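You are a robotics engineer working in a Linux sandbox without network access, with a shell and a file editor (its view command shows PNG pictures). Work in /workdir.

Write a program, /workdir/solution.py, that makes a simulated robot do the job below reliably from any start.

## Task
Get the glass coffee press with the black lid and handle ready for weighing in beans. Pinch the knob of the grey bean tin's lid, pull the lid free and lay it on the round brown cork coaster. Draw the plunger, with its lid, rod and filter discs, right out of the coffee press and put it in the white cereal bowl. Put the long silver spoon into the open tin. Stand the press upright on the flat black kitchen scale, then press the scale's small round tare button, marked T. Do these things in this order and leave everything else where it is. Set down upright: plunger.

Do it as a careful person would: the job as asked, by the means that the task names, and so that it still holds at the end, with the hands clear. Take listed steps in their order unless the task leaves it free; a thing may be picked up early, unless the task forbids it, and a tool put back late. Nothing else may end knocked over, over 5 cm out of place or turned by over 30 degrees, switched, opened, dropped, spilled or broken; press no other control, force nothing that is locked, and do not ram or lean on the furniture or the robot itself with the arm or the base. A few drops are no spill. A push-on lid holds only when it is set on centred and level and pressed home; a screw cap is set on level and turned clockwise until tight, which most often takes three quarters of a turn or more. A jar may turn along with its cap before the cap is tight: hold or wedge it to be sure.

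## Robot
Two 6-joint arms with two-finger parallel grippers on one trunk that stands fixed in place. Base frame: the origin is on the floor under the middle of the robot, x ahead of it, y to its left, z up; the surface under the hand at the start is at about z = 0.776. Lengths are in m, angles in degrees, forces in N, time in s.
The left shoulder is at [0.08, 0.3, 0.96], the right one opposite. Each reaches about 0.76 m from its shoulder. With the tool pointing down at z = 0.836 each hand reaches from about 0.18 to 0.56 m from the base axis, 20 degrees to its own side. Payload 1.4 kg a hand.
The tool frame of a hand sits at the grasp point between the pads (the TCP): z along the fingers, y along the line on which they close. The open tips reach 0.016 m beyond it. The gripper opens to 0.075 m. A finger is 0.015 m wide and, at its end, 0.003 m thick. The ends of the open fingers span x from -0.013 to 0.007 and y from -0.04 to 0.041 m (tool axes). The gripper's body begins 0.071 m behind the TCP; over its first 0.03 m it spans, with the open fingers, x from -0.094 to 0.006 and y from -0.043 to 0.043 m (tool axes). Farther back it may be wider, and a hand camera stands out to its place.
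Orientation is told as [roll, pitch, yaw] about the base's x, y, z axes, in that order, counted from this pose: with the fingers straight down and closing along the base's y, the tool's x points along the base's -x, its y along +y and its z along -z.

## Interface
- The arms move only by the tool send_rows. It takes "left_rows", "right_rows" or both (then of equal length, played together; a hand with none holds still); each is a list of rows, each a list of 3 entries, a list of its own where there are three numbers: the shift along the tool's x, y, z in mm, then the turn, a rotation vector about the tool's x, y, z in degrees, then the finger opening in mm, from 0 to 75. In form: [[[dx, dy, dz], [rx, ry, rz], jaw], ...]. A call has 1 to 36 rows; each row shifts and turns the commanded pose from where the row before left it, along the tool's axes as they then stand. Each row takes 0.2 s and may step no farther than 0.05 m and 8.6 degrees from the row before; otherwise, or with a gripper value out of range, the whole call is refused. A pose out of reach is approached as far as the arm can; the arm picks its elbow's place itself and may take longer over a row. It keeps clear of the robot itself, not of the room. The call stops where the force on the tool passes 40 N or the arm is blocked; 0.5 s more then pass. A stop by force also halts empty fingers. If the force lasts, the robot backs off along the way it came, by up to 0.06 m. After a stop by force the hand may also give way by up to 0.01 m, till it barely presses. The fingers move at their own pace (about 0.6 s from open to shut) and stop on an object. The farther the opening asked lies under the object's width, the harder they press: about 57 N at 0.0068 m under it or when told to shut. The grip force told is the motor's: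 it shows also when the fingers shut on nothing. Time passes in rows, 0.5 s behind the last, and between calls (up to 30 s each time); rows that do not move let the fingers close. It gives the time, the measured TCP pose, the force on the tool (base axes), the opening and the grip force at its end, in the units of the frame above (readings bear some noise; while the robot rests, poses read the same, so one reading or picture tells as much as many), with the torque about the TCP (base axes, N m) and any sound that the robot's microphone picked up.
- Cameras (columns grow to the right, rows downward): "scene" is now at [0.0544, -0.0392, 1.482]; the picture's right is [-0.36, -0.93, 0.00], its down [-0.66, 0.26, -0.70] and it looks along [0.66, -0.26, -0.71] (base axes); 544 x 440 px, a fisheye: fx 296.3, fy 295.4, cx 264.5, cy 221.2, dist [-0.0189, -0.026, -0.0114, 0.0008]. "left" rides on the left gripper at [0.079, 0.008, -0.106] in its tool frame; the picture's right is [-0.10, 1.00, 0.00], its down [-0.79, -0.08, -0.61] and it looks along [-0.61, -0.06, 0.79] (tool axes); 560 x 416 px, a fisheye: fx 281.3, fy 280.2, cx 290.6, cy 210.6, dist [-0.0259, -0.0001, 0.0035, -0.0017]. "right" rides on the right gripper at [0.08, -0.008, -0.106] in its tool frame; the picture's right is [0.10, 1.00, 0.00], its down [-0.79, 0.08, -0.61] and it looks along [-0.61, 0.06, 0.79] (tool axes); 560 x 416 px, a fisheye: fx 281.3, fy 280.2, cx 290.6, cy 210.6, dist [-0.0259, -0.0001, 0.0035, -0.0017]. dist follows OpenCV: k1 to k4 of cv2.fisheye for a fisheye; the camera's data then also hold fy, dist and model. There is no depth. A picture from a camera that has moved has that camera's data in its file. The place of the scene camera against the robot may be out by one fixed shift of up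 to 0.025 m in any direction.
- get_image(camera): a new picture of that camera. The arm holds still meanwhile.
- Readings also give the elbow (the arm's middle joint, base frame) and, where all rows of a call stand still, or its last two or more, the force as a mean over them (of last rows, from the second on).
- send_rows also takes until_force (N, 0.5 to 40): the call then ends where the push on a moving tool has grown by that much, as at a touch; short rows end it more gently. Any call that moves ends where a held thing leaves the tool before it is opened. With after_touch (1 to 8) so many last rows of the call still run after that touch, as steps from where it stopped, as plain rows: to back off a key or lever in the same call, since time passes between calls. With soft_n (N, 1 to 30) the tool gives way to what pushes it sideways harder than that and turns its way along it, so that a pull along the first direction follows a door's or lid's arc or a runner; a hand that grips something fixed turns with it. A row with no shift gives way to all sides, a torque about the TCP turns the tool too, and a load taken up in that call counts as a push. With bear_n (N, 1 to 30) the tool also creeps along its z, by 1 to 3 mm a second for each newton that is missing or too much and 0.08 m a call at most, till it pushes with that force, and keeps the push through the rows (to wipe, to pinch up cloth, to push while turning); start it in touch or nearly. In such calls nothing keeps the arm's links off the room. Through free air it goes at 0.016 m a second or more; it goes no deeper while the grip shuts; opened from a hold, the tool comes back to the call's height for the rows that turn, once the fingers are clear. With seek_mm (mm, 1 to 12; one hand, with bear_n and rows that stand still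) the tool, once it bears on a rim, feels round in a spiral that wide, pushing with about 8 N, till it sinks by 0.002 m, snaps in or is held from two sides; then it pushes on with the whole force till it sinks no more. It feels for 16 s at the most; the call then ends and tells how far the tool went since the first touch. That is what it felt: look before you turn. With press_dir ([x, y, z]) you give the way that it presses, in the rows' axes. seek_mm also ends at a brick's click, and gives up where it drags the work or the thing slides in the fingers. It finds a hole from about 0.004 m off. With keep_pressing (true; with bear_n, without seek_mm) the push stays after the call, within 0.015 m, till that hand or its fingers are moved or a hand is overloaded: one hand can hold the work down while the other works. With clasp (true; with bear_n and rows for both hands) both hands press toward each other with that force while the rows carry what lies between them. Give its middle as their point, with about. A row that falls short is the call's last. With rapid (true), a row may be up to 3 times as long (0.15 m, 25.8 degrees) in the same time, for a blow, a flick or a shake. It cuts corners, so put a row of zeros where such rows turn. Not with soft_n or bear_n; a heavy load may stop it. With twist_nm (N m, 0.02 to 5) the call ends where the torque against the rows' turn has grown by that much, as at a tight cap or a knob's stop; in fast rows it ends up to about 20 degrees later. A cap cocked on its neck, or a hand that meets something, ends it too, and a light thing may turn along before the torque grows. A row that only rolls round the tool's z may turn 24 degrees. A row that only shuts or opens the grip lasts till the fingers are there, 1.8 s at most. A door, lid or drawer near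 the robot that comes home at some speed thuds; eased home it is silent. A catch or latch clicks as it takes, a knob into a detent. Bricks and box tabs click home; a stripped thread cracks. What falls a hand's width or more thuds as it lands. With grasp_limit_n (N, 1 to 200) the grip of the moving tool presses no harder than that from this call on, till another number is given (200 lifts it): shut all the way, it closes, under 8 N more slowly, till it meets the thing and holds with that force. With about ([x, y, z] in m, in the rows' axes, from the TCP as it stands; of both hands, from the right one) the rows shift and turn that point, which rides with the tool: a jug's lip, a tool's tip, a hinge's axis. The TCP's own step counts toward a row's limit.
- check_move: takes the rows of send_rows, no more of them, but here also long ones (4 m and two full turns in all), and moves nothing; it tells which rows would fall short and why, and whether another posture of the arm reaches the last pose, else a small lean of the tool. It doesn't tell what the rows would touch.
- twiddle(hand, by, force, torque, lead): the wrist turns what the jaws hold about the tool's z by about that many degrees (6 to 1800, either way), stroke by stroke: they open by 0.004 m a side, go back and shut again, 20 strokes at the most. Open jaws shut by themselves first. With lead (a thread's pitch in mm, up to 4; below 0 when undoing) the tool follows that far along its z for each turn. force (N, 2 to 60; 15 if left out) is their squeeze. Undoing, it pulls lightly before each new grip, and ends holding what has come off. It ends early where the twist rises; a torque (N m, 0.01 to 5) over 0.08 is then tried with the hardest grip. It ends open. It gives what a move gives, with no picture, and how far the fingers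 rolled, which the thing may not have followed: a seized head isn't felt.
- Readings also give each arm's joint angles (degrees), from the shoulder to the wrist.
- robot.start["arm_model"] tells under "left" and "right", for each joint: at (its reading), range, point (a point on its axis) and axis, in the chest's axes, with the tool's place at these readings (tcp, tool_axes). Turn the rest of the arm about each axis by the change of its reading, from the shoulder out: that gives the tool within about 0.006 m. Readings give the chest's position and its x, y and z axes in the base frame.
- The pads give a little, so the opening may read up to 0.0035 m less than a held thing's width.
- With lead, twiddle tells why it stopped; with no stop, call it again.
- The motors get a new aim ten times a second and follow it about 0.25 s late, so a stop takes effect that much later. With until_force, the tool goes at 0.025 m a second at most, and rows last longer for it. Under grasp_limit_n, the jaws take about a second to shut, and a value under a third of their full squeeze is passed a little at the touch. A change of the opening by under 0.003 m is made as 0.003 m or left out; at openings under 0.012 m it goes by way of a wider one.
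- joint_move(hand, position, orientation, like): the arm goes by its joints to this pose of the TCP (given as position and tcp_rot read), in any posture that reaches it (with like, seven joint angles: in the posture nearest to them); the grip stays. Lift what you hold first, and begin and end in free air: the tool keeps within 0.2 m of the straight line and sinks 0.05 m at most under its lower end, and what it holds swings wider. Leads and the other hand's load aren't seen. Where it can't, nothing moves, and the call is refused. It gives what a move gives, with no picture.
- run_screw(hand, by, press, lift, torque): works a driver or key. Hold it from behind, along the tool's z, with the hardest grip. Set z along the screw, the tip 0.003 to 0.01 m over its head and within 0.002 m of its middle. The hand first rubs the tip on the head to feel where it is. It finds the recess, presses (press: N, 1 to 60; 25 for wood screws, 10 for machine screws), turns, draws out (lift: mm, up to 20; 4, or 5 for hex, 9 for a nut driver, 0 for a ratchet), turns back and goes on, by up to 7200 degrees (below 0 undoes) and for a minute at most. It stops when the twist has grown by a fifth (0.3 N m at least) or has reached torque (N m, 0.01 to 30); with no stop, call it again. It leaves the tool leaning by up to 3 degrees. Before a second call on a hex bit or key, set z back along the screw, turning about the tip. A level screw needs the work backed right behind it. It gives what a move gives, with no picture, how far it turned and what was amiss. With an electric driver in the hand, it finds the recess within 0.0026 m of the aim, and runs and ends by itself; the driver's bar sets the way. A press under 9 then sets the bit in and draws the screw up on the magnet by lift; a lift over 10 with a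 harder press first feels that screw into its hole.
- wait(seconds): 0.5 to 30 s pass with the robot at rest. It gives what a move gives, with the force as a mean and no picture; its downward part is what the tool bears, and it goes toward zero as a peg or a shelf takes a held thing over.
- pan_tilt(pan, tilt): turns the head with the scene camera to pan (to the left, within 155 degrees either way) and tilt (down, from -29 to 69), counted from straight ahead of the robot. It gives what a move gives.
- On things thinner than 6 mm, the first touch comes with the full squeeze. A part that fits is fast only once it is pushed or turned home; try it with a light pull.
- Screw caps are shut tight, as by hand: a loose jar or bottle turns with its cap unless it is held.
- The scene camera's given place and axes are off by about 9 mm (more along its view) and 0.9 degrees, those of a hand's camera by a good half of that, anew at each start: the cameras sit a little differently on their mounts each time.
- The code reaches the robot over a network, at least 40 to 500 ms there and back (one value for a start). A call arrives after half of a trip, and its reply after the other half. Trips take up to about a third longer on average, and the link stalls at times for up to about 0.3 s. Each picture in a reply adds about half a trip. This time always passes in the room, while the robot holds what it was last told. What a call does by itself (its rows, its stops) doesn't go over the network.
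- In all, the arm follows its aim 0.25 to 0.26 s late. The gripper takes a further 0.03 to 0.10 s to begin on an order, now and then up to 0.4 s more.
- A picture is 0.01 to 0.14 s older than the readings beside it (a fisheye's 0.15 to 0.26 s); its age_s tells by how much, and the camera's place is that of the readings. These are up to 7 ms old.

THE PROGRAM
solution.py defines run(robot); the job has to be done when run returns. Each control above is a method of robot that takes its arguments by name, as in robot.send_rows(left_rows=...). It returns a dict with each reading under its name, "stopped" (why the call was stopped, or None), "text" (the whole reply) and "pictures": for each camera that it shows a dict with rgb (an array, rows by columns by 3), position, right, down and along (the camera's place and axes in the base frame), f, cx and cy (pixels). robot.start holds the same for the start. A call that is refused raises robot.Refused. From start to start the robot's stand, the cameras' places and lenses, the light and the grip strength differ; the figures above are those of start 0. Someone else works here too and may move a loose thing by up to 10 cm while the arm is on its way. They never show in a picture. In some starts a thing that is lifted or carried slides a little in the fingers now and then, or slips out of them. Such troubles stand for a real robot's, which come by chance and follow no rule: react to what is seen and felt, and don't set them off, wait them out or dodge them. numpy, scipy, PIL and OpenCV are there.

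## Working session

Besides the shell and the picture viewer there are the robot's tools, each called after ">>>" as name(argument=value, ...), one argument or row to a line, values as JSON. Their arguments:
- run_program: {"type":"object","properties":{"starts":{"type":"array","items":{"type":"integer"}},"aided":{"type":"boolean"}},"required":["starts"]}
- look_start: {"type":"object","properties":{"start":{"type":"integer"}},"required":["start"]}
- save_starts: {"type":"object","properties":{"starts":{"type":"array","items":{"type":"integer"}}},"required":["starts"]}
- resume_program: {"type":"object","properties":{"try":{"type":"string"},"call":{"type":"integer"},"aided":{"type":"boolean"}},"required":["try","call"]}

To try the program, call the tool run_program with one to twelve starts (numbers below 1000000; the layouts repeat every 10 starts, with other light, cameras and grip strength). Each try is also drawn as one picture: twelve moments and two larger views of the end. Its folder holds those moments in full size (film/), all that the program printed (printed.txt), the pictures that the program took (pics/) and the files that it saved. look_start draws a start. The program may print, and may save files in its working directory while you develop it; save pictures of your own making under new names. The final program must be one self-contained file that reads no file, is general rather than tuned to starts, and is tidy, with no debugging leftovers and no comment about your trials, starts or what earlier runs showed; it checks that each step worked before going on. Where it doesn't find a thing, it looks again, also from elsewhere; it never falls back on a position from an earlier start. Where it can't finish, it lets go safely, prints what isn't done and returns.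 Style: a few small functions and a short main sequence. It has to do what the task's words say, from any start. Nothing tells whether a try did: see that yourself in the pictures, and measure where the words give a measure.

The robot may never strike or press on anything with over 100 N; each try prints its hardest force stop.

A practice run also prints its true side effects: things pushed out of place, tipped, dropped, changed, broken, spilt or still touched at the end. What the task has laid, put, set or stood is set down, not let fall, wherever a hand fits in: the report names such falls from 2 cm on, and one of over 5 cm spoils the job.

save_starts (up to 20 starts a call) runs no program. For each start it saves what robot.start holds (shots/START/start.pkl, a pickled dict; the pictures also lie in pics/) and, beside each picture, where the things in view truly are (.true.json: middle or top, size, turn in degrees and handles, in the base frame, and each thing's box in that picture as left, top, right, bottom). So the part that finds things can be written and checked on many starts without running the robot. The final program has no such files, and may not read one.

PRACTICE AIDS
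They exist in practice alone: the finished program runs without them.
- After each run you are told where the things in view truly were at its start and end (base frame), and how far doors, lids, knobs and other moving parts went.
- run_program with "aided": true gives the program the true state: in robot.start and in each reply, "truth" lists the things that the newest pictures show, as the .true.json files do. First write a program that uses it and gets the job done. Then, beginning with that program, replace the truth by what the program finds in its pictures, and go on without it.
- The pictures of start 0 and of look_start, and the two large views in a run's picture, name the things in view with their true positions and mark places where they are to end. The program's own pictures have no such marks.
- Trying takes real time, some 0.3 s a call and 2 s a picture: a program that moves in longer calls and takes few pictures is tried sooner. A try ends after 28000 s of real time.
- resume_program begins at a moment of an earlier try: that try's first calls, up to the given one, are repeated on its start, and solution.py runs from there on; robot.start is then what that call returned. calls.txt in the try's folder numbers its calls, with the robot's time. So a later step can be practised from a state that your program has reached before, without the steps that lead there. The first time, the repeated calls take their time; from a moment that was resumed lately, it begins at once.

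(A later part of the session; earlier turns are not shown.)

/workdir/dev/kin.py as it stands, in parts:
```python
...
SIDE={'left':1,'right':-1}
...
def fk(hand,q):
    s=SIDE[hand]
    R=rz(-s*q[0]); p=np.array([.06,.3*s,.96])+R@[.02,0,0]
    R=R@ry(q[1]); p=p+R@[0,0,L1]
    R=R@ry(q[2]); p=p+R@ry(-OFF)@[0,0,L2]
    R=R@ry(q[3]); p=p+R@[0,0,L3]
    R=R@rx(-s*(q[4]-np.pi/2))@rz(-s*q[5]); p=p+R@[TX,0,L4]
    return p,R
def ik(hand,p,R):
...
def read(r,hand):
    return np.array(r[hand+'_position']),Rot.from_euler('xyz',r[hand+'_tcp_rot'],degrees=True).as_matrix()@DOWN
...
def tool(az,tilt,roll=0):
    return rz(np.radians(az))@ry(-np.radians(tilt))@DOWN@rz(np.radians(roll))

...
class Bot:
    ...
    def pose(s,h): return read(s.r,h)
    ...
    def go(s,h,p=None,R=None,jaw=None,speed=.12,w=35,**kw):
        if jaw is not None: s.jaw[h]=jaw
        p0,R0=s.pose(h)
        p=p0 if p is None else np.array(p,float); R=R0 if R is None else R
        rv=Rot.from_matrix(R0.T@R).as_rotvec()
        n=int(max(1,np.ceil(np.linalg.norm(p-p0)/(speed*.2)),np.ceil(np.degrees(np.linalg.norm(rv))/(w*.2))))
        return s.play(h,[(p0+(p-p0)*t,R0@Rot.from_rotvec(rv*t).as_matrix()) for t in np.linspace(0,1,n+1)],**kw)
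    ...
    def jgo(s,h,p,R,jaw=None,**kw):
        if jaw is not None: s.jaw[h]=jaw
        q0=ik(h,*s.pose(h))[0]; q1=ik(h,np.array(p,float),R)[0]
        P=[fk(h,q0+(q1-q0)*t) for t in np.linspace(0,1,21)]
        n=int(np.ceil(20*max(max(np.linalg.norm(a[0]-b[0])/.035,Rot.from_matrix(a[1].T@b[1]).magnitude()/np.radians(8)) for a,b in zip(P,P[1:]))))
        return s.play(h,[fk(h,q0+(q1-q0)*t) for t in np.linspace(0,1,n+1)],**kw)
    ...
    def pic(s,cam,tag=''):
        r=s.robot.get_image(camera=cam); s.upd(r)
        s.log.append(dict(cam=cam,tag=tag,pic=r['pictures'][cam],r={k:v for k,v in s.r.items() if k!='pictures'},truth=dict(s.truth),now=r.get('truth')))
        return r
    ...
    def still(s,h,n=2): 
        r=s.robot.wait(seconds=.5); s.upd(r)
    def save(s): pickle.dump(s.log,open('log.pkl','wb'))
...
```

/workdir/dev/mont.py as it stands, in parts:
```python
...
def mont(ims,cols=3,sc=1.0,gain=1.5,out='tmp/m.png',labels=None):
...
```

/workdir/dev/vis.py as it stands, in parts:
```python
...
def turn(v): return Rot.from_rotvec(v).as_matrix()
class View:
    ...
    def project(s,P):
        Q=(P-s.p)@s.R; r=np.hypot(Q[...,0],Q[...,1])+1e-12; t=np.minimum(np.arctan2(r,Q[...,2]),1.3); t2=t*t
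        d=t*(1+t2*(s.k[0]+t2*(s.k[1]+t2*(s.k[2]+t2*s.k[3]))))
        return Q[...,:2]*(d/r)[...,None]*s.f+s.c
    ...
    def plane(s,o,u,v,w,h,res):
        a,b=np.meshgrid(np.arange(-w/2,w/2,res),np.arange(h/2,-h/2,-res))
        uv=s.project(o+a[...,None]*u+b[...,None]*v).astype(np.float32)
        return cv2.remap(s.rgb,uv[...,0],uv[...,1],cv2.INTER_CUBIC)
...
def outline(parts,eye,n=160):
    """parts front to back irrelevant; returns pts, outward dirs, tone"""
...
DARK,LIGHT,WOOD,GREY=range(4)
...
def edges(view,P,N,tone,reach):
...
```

View /workdir/tmp/m.png

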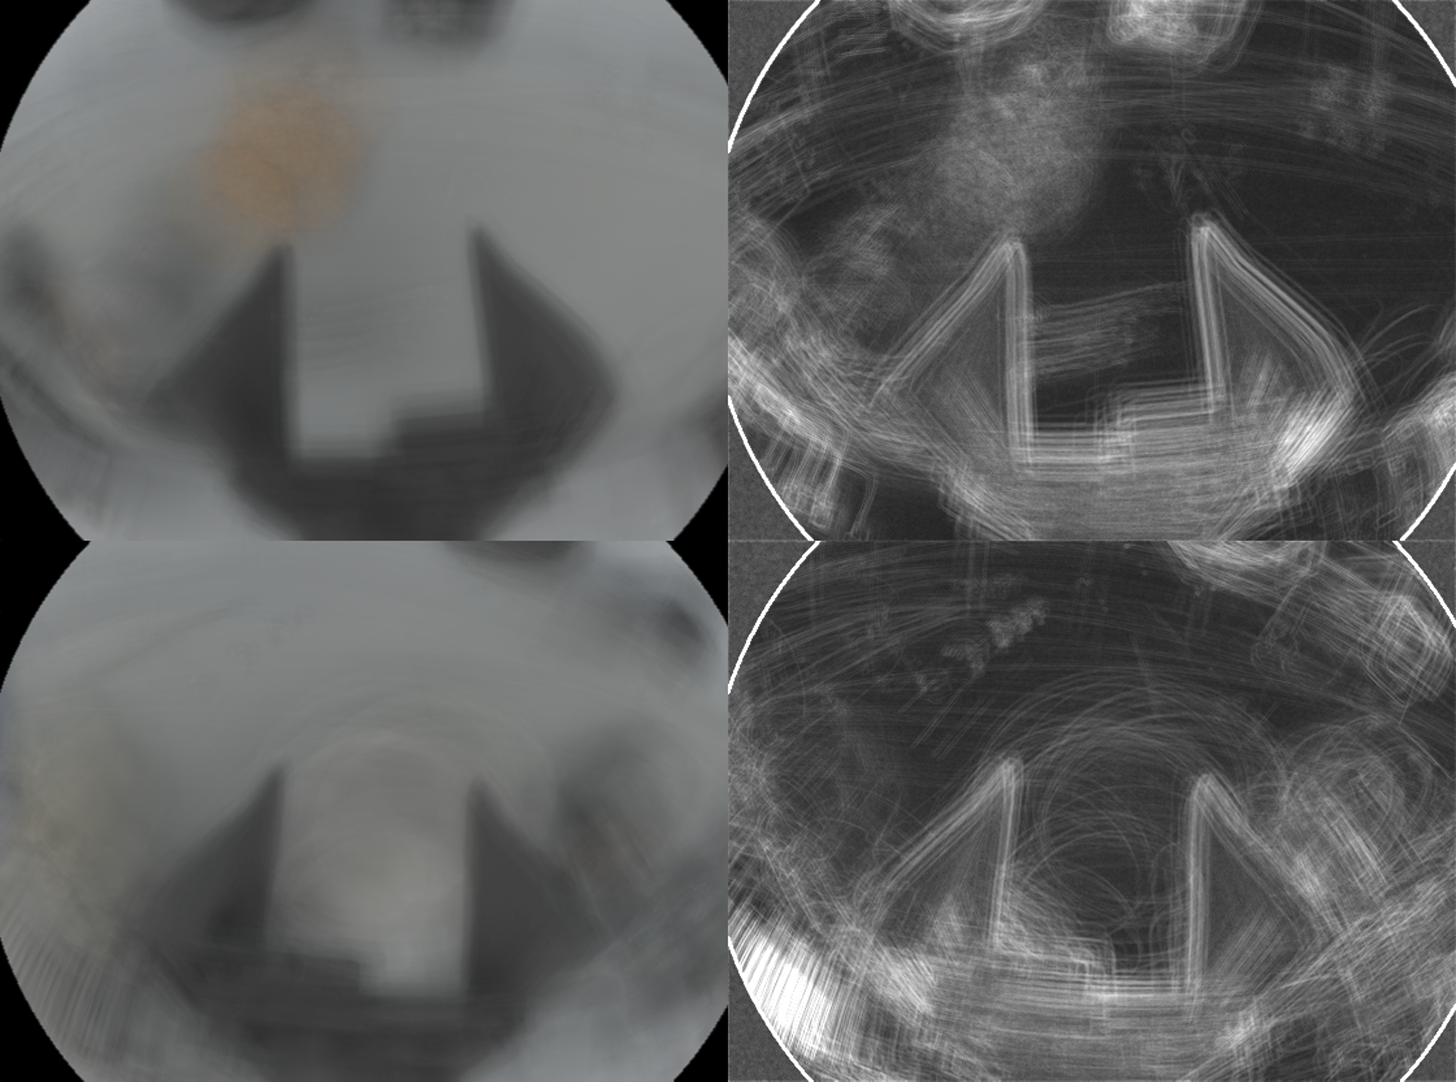

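```bash
cd /workdir; cat > dev/e3.py <<'E'
import sys
def run(robot):
    sys.stdout=open('out.txt','w')
    b=Bot(robot)
    for h in SIDE: b.go(h,b.pose(h)[0]+[0,0,.15],tool(0,15))
    b.jgo('right',[.33,-.13,1.15],tool(50,60))
    for roll,jaw in ((-90,75),(0,75),(90,75),(90,0),(0,0)):
        b.jgo('left',[.40,.06,1.1],tool(-35,50,roll),jaw=jaw); b.still('left'); b.pic('right','g')
    b.jgo('left',[.3,.3,1.1],tool(0,50,0),jaw=75)
    for j in (75,50,25,0):
        b.go('right',jaw=j,hold=3); b.pic('right','j')
    b.save(); sys.stdout.flush()
E
cat dev/kin.py dev/e3.py > solution.py; python3 - <<'E'
import sys; sys.path.insert(0,'dev')
from vis import *; import kin
for h in ('left','right'):
    A=[]
    for s in range(60):
        d=pickle.load(open(f'shots/{s}/start.pkl','rb')); v=View(d['pictures'][h]); p,R=kin.read(d,h)
        A.append(np.r_[(v.p-p)@R*1000,Rot.from_matrix(R.T@v.R).as_rotvec(degrees=True),v.c,v.k])
    print(np.round(np.mean(A,0),2),np.round(np.std(A,0),2))
E
```

```text
[ 7.9430e+01  8.0200e+00 -1.0573e+02 -2.8450e+01 -3.1360e+01  9.1770e+01
  2.9060e+02  2.1060e+02 -3.0000e-02 -0.0000e+00  0.0000e+00 -0.0000e+00] [0.24 0.17 0.2  0.07 0.06 0.07 0.   0.   0.   0.   0.   0.  ]
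[ 8.0040e+01 -7.5700e+00 -1.0633e+02 -3.0560e+01 -2.7730e+01  8.1100e+01
  2.9060e+02  2.1060e+02 -3.0000e-02 -0.0000e+00  0.0000e+00 -0.0000e+00] [0.22 0.16 0.2  0.06 0.07 0.06 0.   0.   0.   0.   0.   0.  ]
```

>>> run_program(
  starts=[0],
  aided=true,
)

```text
start 0: the program ran to its end; ended at 40 s after 27 calls; force stops 0; side effects: none; picture: runs/006_start0/film.png
truly, at the start (base frame, m): bean tin middle [0.44, 0.135, 0.821], turned -94.0 degrees; plunger middle [0.424, -0.085, 0.899], turned -94.0 degrees; cereal bowl middle [0.441, -0.267, 0.81], turned -94.0 degrees; spoon middle [0.529, 0.259, 0.784], turned -94.0 degrees; coffee press middle [0.422, -0.112, 0.862], turned -94.0 degrees; kitchen scale pan top [0.667, -0.032, 0.794], turned -94.0 degrees; kitchen scale tare button middle [0.559, -0.079, 0.795], slid to -0.0 (shut 0.0, open 0.002); coaster middle [0.363, 0.26, 0.779], turned -94.0 degrees; lid middle [0.44, 0.135, 0.874], turned -94.0 degrees; mug middle [0.424, -0.516, 0.823], turned -154.0 degrees; top cutlery unit drawer middle [0.5, -0.415, 0.656], slid to 0.0 (shut 0.0, open 0.437); kettle middle [0.635, -0.443, 0.889], turned -114.0 degrees; kettle base middle [0.648, -0.415, 0.787], turned -114.0 degrees; kettle lid middle [0.647, -0.418, 0.99], turned to -0.0 degrees (shut 0.0, open 82.0); kitchen scale middle [0.649, -0.031, 0.785], turned -94.0 degrees; second cutlery unit drawer middle [0.5, -0.415, 0.527], slid to 0.0 (shut 0.0, open 0.437)
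truly, at the end (base frame, m): bean tin middle [0.44, 0.135, 0.821], turned -94.0 degrees; plunger middle [0.424, -0.085, 0.899], turned -94.0 degrees; cereal bowl middle [0.441, -0.267, 0.81], turned -94.0 degrees; spoon middle [0.529, 0.259, 0.784], turned -94.0 degrees; coffee press middle [0.422, -0.112, 0.862], turned -94.0 degrees; kitchen scale pan top [0.667, -0.032, 0.794], turned -94.0 degrees; kitchen scale tare button middle [0.559, -0.079, 0.795], slid to -0.0 (shut 0.0, open 0.002); lid middle [0.44, 0.135, 0.874], turned -94.0 degrees; coaster middle [0.363, 0.26, 0.779], turned -94.0 degrees
truly, parts that move: kitchen scale tare button slides from 0 (shut) to 2 (open) mm: -0 at the start, -0 to -0 on the way, -0 at the end; top cutlery unit drawer slides from 0 (shut) to 437 (open) mm: 0 at the start, 0 to 0 on the way, 0 at the end; kettle lid turns from 0 (shut) to 82 (open) degrees: -0 at the start, -0 to -0 on the way, -0 at the end; second cutlery unit drawer slides from 0 (shut) to 437 (open) mm: 0 at the start, 0 to 0 on the way, 0 at the end
```

```bash
cd /workdir; cat > dev/t5.py <<'E'
import sys; sys.path.insert(0,'dev')
from vis import *; import kin; from mont import mont
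L=pickle.load(open('runs/006_start0/log.pkl','rb'))
Z={'left':np.r_[np.radians([-0.3,-0.3,-0.1,0.2,0.1,0.3]),np.array([-3.9,.7,-6.3])/1e3,np.radians([-.5,.1,0]),np.array([.6,-1.5,-5.2])/1e3],
'right':np.r_[np.radians([-0.2,-0.4,-0.5,-1.6,0.2,0.5]),np.array([2.1,-2.4,-13.9])/1e3,np.radians([-.3,0,0]),np.array([-10,.9,-6.1])/1e3]}
def true(r,h):
    p,R=kin.fk(h,kin.ik(h,*kin.read(r,h))[0]+Z[h][:6]); return p+Z[h][12:],R
ims=[]
for i in (0,1,3):
    l=L[i]; v=View(l['pic']); p,R=kin.read(l['r'],'right'); cp,cR=(v.p-p)@R,R.T@v.R; p,R=true(l['r'],'right'); z=Z['right']
    v.p=p+R@(cp+z[6:9]); v.R=R@turn(z[9:12])@cR
    p,R=true(l['r'],'left'); print((v.p-p)@R)
    w=.28; u=R[:,0] if i!=1 else R[:,1]
    im=v.plane(p-R[:,2]*.1,u,-R[:,2],w,w,w/560)[:560,:560,::-1].copy()
    for k in np.arange(-14,15):
        for j in np.arange(-14,15):
            cv2.circle(im,(int(280+k*.01/w*560),int(280+j*.01/w*560)),1 if k%5 or j%5 else 2,(0,0,255) if k==0 or j==10 else (0,200,0),-1)
    ims.append(im)
for i in (5,7,8):
    l=L[i]; v=View(l['pic']); p,R=kin.read(l['r'],'right'); cp,cR=(v.p-p)@R,R.T@v.R; v.p=cp+z[6:9]; v.R=turn(z[9:12])@cR
    im=cv2.resize(v.rgb[140:327,197:384,::-1],None,fx=3,fy=3,interpolation=cv2.INTER_CUBIC)[:560,:560].copy(); w=l['r']['right_width']/2
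    for s in(-1,1):
        for x in (-.01,0,.005):
            for zz in (.016,0,-.02):
                u=(v.project(np.array([x,s*w,zz]))-[197,140]+.5)*3; cv2.circle(im,tuple(u.astype(int)),2,(0,0,255) if x==0 else (0,255,0),-1)
    ims.append(im)
mont(ims,3,1,1.8)
E
python3 dev/t5.py
```

```text
[ 0.34897376 -0.05707111 -0.00147204]
[-0.05479789 -0.34460674  0.01031169]
[-0.34625494  0.06064566  0.0024112 ]
```

View /workdir/tmp/m.png

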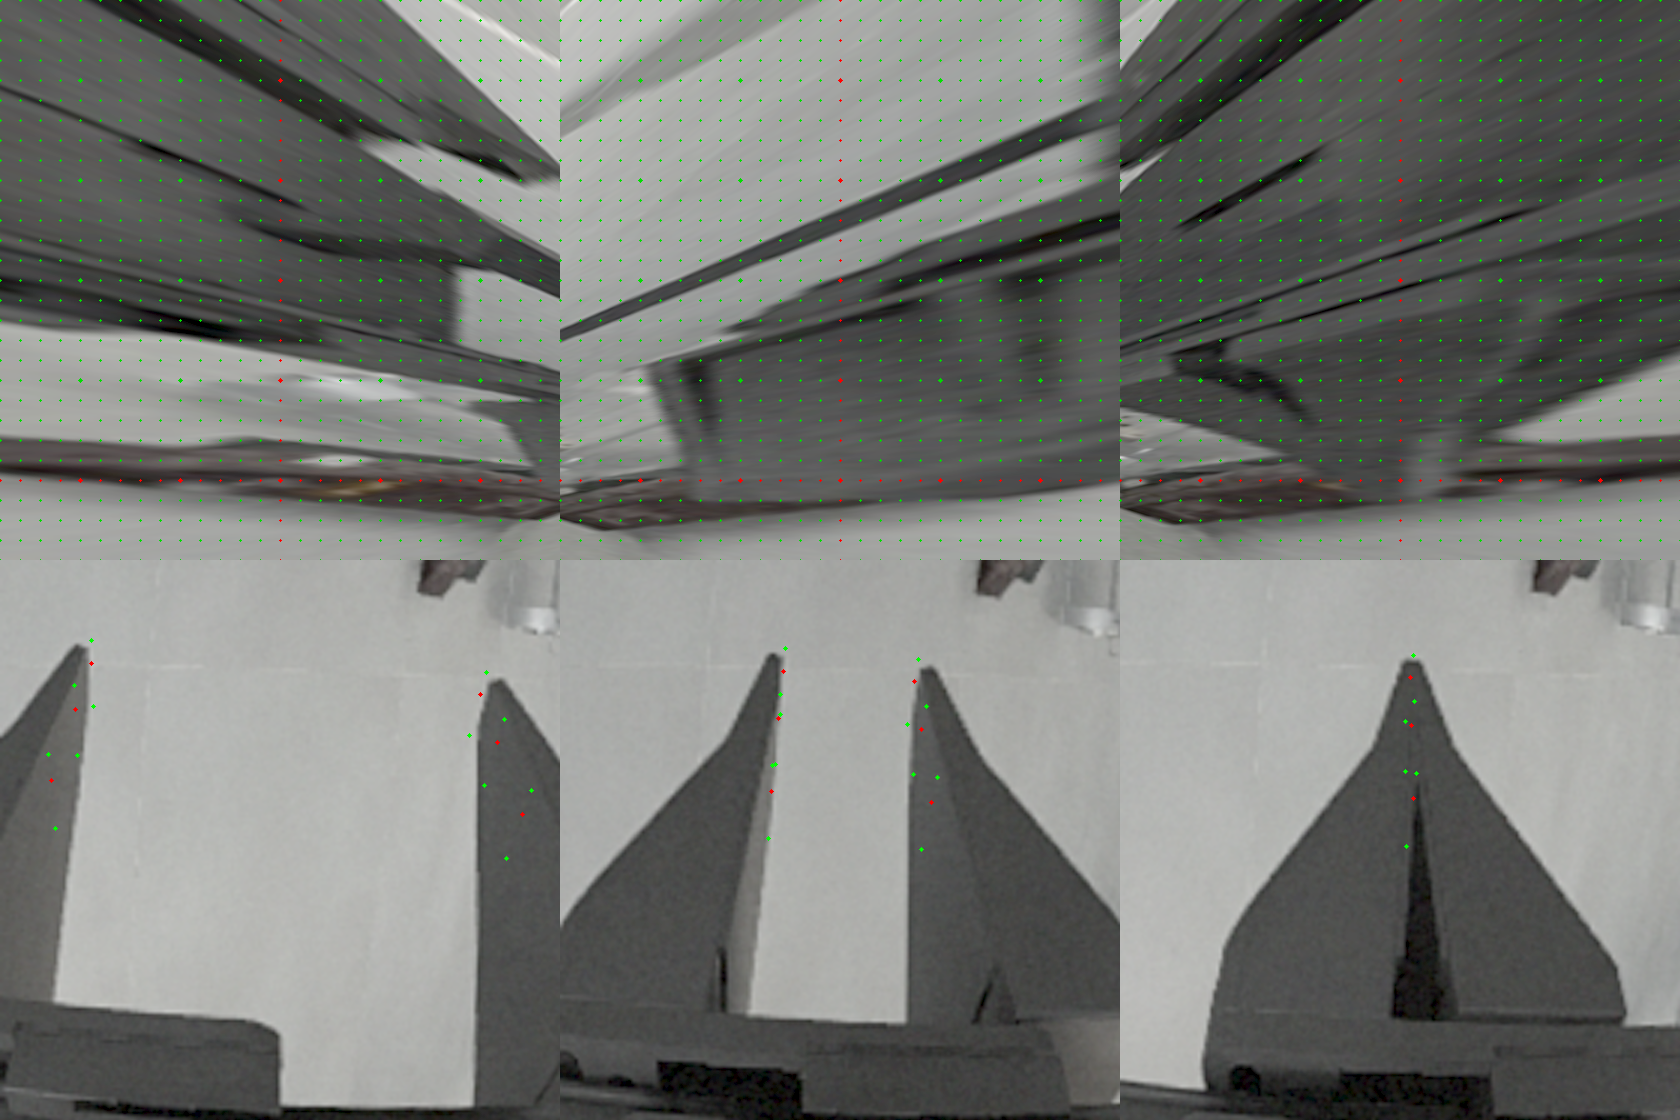

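```bash
cd /workdir; cat > dev/e3.py <<'E'
import sys
def run(robot):
    sys.stdout=open('out.txt','w')
    b=Bot(robot)
    for h in SIDE: b.go(h,b.pose(h)[0]+[0,0,.15],tool(0,15))
    b.jgo('right',[.24,-.08,1.24],tool(70,80))
    for roll,jaw in ((-90,75),(0,75),(90,75),(90,0),(0,0)):
        b.jgo('left',[.40,.08,1.1],tool(-25,45,roll),jaw=jaw); b.still('left'); b.pic('right','g')
    b.jgo('left',[.3,.3,1.1],tool(0,50,0),jaw=75)
    for j in (75,50,25,0):
        b.go('right',jaw=j,hold=3); b.pic('right','j')
    b.save(); sys.stdout.flush()
E
cat dev/kin.py dev/e3.py > solution.py
```

```text
(no output)
```

>>> run_program(
  starts=[0],
  aided=true,
)

```text
start 0: the program ran to its end; ended at 41 s after 27 calls; force stops 0; side effects: none; picture: runs/007_start0/film.png
truly, at the start (base frame, m): bean tin middle [0.44, 0.135, 0.821], turned -94.0 degrees; plunger middle [0.424, -0.085, 0.899], turned -94.0 degrees; cereal bowl middle [0.441, -0.267, 0.81], turned -94.0 degrees; spoon middle [0.529, 0.259, 0.784], turned -94.0 degrees; coffee press middle [0.422, -0.112, 0.862], turned -94.0 degrees; kitchen scale pan top [0.667, -0.032, 0.794], turned -94.0 degrees; kitchen scale tare button middle [0.559, -0.079, 0.795], slid to -0.0 (shut 0.0, open 0.002); coaster middle [0.363, 0.26, 0.779], turned -94.0 degrees; lid middle [0.44, 0.135, 0.874], turned -94.0 degrees; mug middle [0.424, -0.516, 0.823], turned -154.0 degrees; top cutlery unit drawer middle [0.5, -0.415, 0.656], slid to 0.0 (shut 0.0, open 0.437); kettle middle [0.635, -0.443, 0.889], turned -114.0 degrees; kettle base middle [0.648, -0.415, 0.787], turned -114.0 degrees; kettle lid middle [0.647, -0.418, 0.99], turned to -0.0 degrees (shut 0.0, open 82.0); kitchen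 scale middle [0.649, -0.031, 0.785], turned -94.0 degrees; second cutlery unit drawer middle [0.5, -0.415, 0.527], slid to 0.0 (shut 0.0, open 0.437)
truly, at the end (base frame, m): bean tin middle [0.44, 0.135, 0.821], turned -94.0 degrees; plunger middle [0.424, -0.085, 0.899], turned -94.0 degrees; cereal bowl middle [0.441, -0.267, 0.81], turned -94.0 degrees; spoon middle [0.529, 0.259, 0.784], turned -94.0 degrees; coffee press middle [0.422, -0.112, 0.862], turned -94.0 degrees; kitchen scale pan top [0.667, -0.032, 0.794], turned -94.0 degrees; kitchen scale tare button middle [0.559, -0.079, 0.795], slid to -0.0 (shut 0.0, open 0.002); lid middle [0.44, 0.135, 0.874], turned -94.0 degrees; coaster middle [0.363, 0.26, 0.779], turned -94.0 degrees
truly, parts that move: kitchen scale tare button slides from 0 (shut) to 2 (open) mm: -0 at the start, -0 to -0 on the way, -0 at the end; top cutlery unit drawer slides from 0 (shut) to 437 (open) mm: 0 at the start, 0 to 0 on the way, 0 at the end; kettle lid turns from 0 (shut) to 82 (open) degrees: -0 at the start, -0 to -0 on the way, -0 at the end; second cutlery unit drawer slides from 0 (shut) to 437 (open) mm: 0 at the start, 0 to 0 on the way, 0 at the end
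```

```bash
cd /workdir; sed -i 's/006_start0/007_start0/; s/for i in (0,1,3)/for i in (0,1,3,4)/; s/R\[:,0\] if i!=1 else R\[:,1\]/R[:,0] if i in(1,4) else R[:,1]/; s/p-R\[:,2\]\*.1,u/p-R[:,2]*.1-R[:,0]*.04*(i in(0,3)),u/; s/mont(ims,3,1,1.8)/mont(ims[:4],2,1,1.8)/' dev/t5.py; python3 dev/t5.py
```

```text
[ 0.34671565 -0.01183192 -0.10832217]
[-0.01047211 -0.34754509 -0.10641032]
[-0.34722066  0.01385633 -0.1089617 ]
[-0.01925305 -0.34662271 -0.10855528]
```

View /workdir/tmp/m.png

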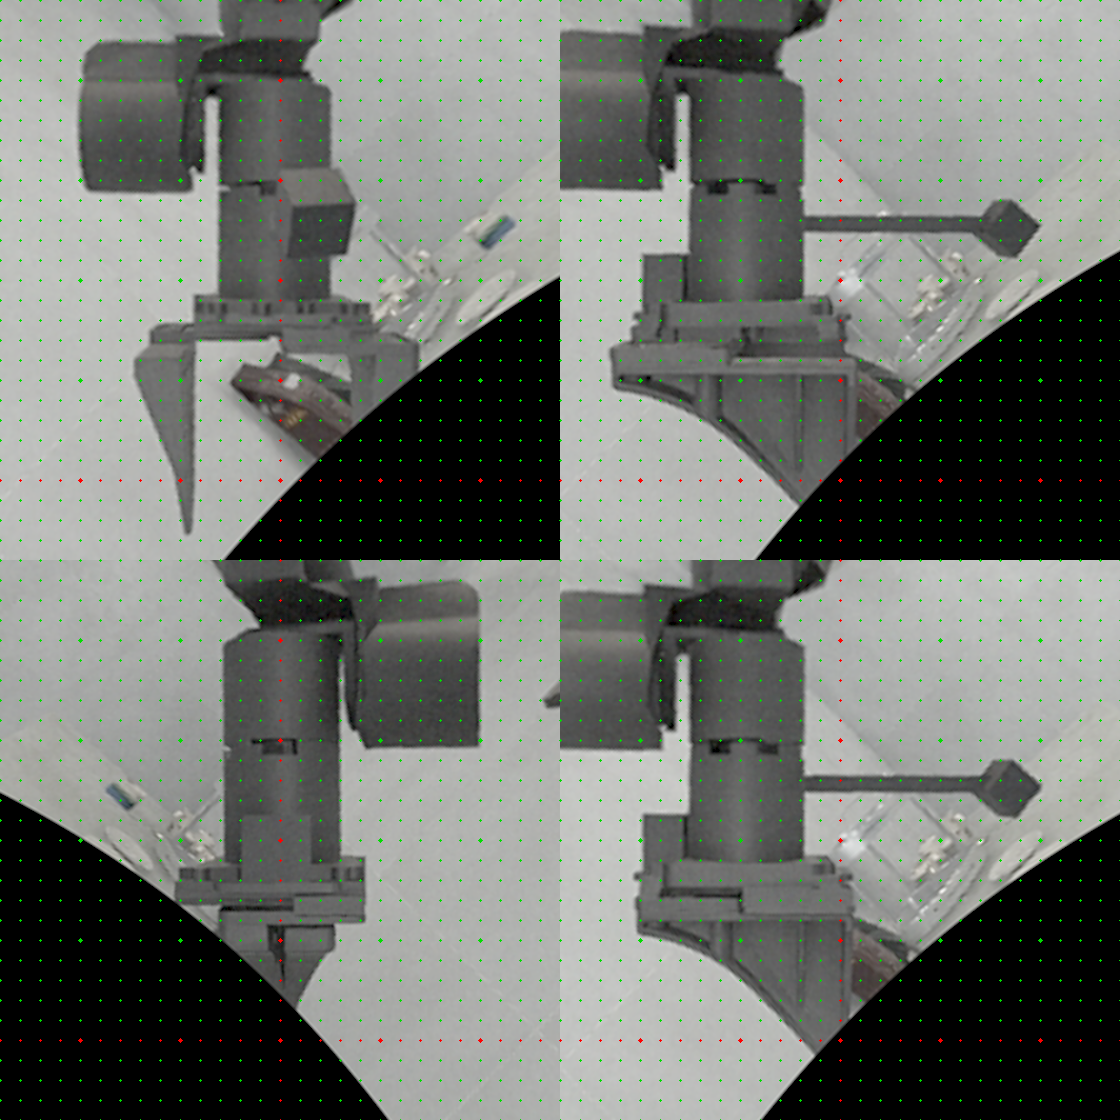

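```bash
cd /workdir; cat > dev/t6.py <<'E'
import sys; sys.path.insert(0,'dev')
from vis import *; import kin; from mont import mont
from scipy.spatial import cKDTree
np.set_printoptions(suppress=True)
F=dict(a0=13.5,t0=2.5,zk=-8.,tk=6.,tb=23.,xa=-6.,yb=0.,xb=-50.,y0=.3)
def fingers(F,w=37.5):
    g=type('g',(),F); out=[]
    for s in(-1,1):
        A=[(5.5,0,g.a0),(5.5,g.t0,g.a0),(2,0,15.5),(2,2,15.5),(g.xa,0,10),(6,0,g.zk),(6,g.tk,g.zk),(g.xb,g.yb,-30),(0,0,-30)]
        B=[(6,g.tk,g.zk),(0,0,g.zk),(6,g.tb,-48),(6,g.tb,-68),(6,0,-68),(g.xb,g.yb,-30),(-94,g.yb,-52),(-94,0,-68),(-94,20,-68)]
        out+=[((np.array(p)+[0,w+g.y0,0])*[1,s,1]/1000,DARK) for p in (A,B)]
    return out
def mv(v0,x):
    v=copy.copy(v0); v.p=v0.p+v0.R@x[:3]; v.R=v0.R@turn(x[3:]); return v
def cont(M,eye,n=400):
    P,N,t,k=outline(M,eye,n); m=(P[:,2]>-.042)&(P[:,0]>-.048); return P[m],N[m],t[m],k[m]
def fit(v0,M,x,sched):
    sig=np.r_[.003,.003,.008,[.007]*3]
    for reach in sched:
        v=mv(v0,x); P,N,t,k=cont(M,v.p); E,n,w,seen=edges(v,P,N,t,reach)
        f=lambda x:((mv(v0,x).project(P)-E)*n).sum(1)
        for _ in range(2):
            r=f(x); J=np.stack([(f(x+d*1e-5)-r)/1e-5 for d in np.eye(6)],1); W=w/(1+(r/(.4*reach))**2)**2/(.4*reach)**2
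            x=x-np.linalg.solve(J.T@(J*W[:,None])+np.diag(sig**-2.),J.T@(W*r)+x/sig**2)
    return x,(w*(abs(f(x))<1)).mean()
D=[]
for s in range(40):
    d=pickle.load(open(f'shots/{s}/start.pkl','rb'))
    for h in('left','right'):
        v=View(d['pictures'][h]); p,R=kin.read(d,h); v.p=(v.p-p)@R; v.R=R.T@v.R; D.append([v,np.zeros(6),0])
for it in range(6):
    M=fingers(F); Md={k:fingers({**F,k:F[k]+.3}) for k in F}; A=np.eye(len(F))*5; b=np.zeros(len(F))
    for d in D: d[1],d[2]=fit(d[0],M,np.zeros(6),(16,10,6,4,3))
    X=np.array([d[1] for d in D]); mu=[X[0::2].mean(0),X[1::2].mean(0)]; mm=(mu[0]+mu[1])/2*[0,1,1,1,0,0]
    for d in D:
        v=mv(d[0],d[1]); P,N,t,k=cont(M,v.p); E,n,w,seen=edges(v,P,N,t,4); r0=((v.project(P)-E)*n).sum(1)
        v=mv(d[0],d[1]-mm); u=v.project(P); r=((u-E)*n).sum(1); J=[]
        for key in F:
            P2,N2,_,k2=cont(Md[key],v.p,1200); u2=v.project(P2); dist,j=cKDTree(np.c_[u2,k2*100]).query(np.c_[u,k*100]); J.append(np.where(dist<2,((u2[j]-u)*n).sum(1)/.3,0))
        J=np.array(J).T; W=w/(1+(r0/2)**2)**2; A+=J.T@(J*W[:,None]); b+=J.T@(W*r)
    for k,dv in zip(F,np.linalg.solve(A,b)): F[k]=round(F[k]-float(dv),1)
    print(np.round(np.percentile([d[2] for d in D],[0,10,50]),2),F,np.round(mu[0]*1000,1),np.round(mu[1]*1000,1),np.round(X.std(0)*1000,1))
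for i in (0,1,6,7): print(np.round(D[i][0].R@D[i][1][:3]*1000,1),np.round(np.degrees(D[i][0].R@D[i][1][3:]),2))
ims=[]
for i in np.argsort([d[2] for d in D])[[0,40]]:
    v=mv(*D[i][:2]); im=v.rgb[...,::-1].copy()
    for u in v.project(cont(M,v.p)[0]): im[int(round(u[1])),int(round(u[0]))]=(0,255,0)
    ims.append(im[130:380,90:490])
mont(ims,2,2)
E
time python3 dev/t6.py
```

```text
[0.09 0.34 0.51] {'a0': 14.6, 't0': 3.3, 'zk': -8.6, 'tk': 6.9, 'tb': 23.1, 'xa': -8.1, 'yb': 1.0, 'xb': -49.1, 'y0': 0.4} [-0.3 -0.7  1.9 -3.6 -0.3  0.8] [-0.5 -0.1  1.5 -3.3  0.3  1.5] [2.3 2.3 4.7 2.7 1.8 3.1]
[0.09 0.54 0.66] {'a0': 15.9, 't0': 3.6, 'zk': -8.8, 'tk': 7.5, 'tb': 23.7, 'xa': -10.2, 'yb': 2.3, 'xb': -48.9, 'y0': 0.1} [-0.2  0.2 -0.6  0.6 -0.4  1.5] [-0.5  0.3  0.2 -1.3  0.4  2.8] [2.3 2.5 5.5 3.  2.3 3.8]
[0.16 0.68 0.84] {'a0': 16.8, 't0': 3.7, 'zk': -9.4, 'tk': 7.8, 'tb': 23.8, 'xa': -10.3, 'yb': 2.8, 'xb': -49.0, 'y0': 0.0} [-0.3 -0.  -0.1  1.   0.5  0.4] [-0.4 -0.   0.9 -1.   0.9  3.2] [2.3 2.6 5.8 3.4 2.5 4.9]
[0.18 0.71 0.86] {'a0': 17.3, 't0': 3.6, 'zk': -9.7, 'tk': 7.9, 'tb': 23.9, 'xa': -10.2, 'yb': 2.9, 'xb': -48.9, 'y0': 0.0} [-0.4 -0.  -0.4  0.8  1.   0.1] [-0.4 -0.   0.7 -1.2  0.9  2.9] [2.3 2.6 5.8 3.5 2.5 5. ]
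[0.14 0.72 0.84] {'a0': 17.6, 't0': 3.5, 'zk': -9.9, 'tk': 8.0, 'tb': 23.9, 'xa': -10.2, 'yb': 2.8, 'xb': -48.8, 'y0': 0.0} [-0.4 -0.1 -0.6  0.2  1.1  0.1] [-0.5 -0.1  0.5 -1.7  1.1  2.8] [2.3 2.6 5.9 3.7 2.6 5. ]
[0.16 0.7  0.86] {'a0': 17.7, 't0': 3.5, 'zk': -10.2, 'tk': 8.1, 'tb': 23.9, 'xa': -10.3, 'yb': 2.8, 'xb': -48.7, 'y0': 0.0} [-0.4 -0.  -0.5  0.8  0.9  0.2] [-0.5 -0.1  0.7 -1.2  1.2  2.7] [2.3 2.6 5.9 3.7 2.6 5. ]
[-4.1  1.6 -1.2] [-0.16  0.24 -0.17]
[  3.6  -2.  -10.8] [-0.31 -0.05  0.3 ]
[-1.8 -2.   3. ] [-0.19 -0.06  0.21]
[-0.2 -0.1 -2.5] [ 0.01 -0.25 -0.09]
real	0m15.023s
user	0m14.367s
sys	0m0.464s
```

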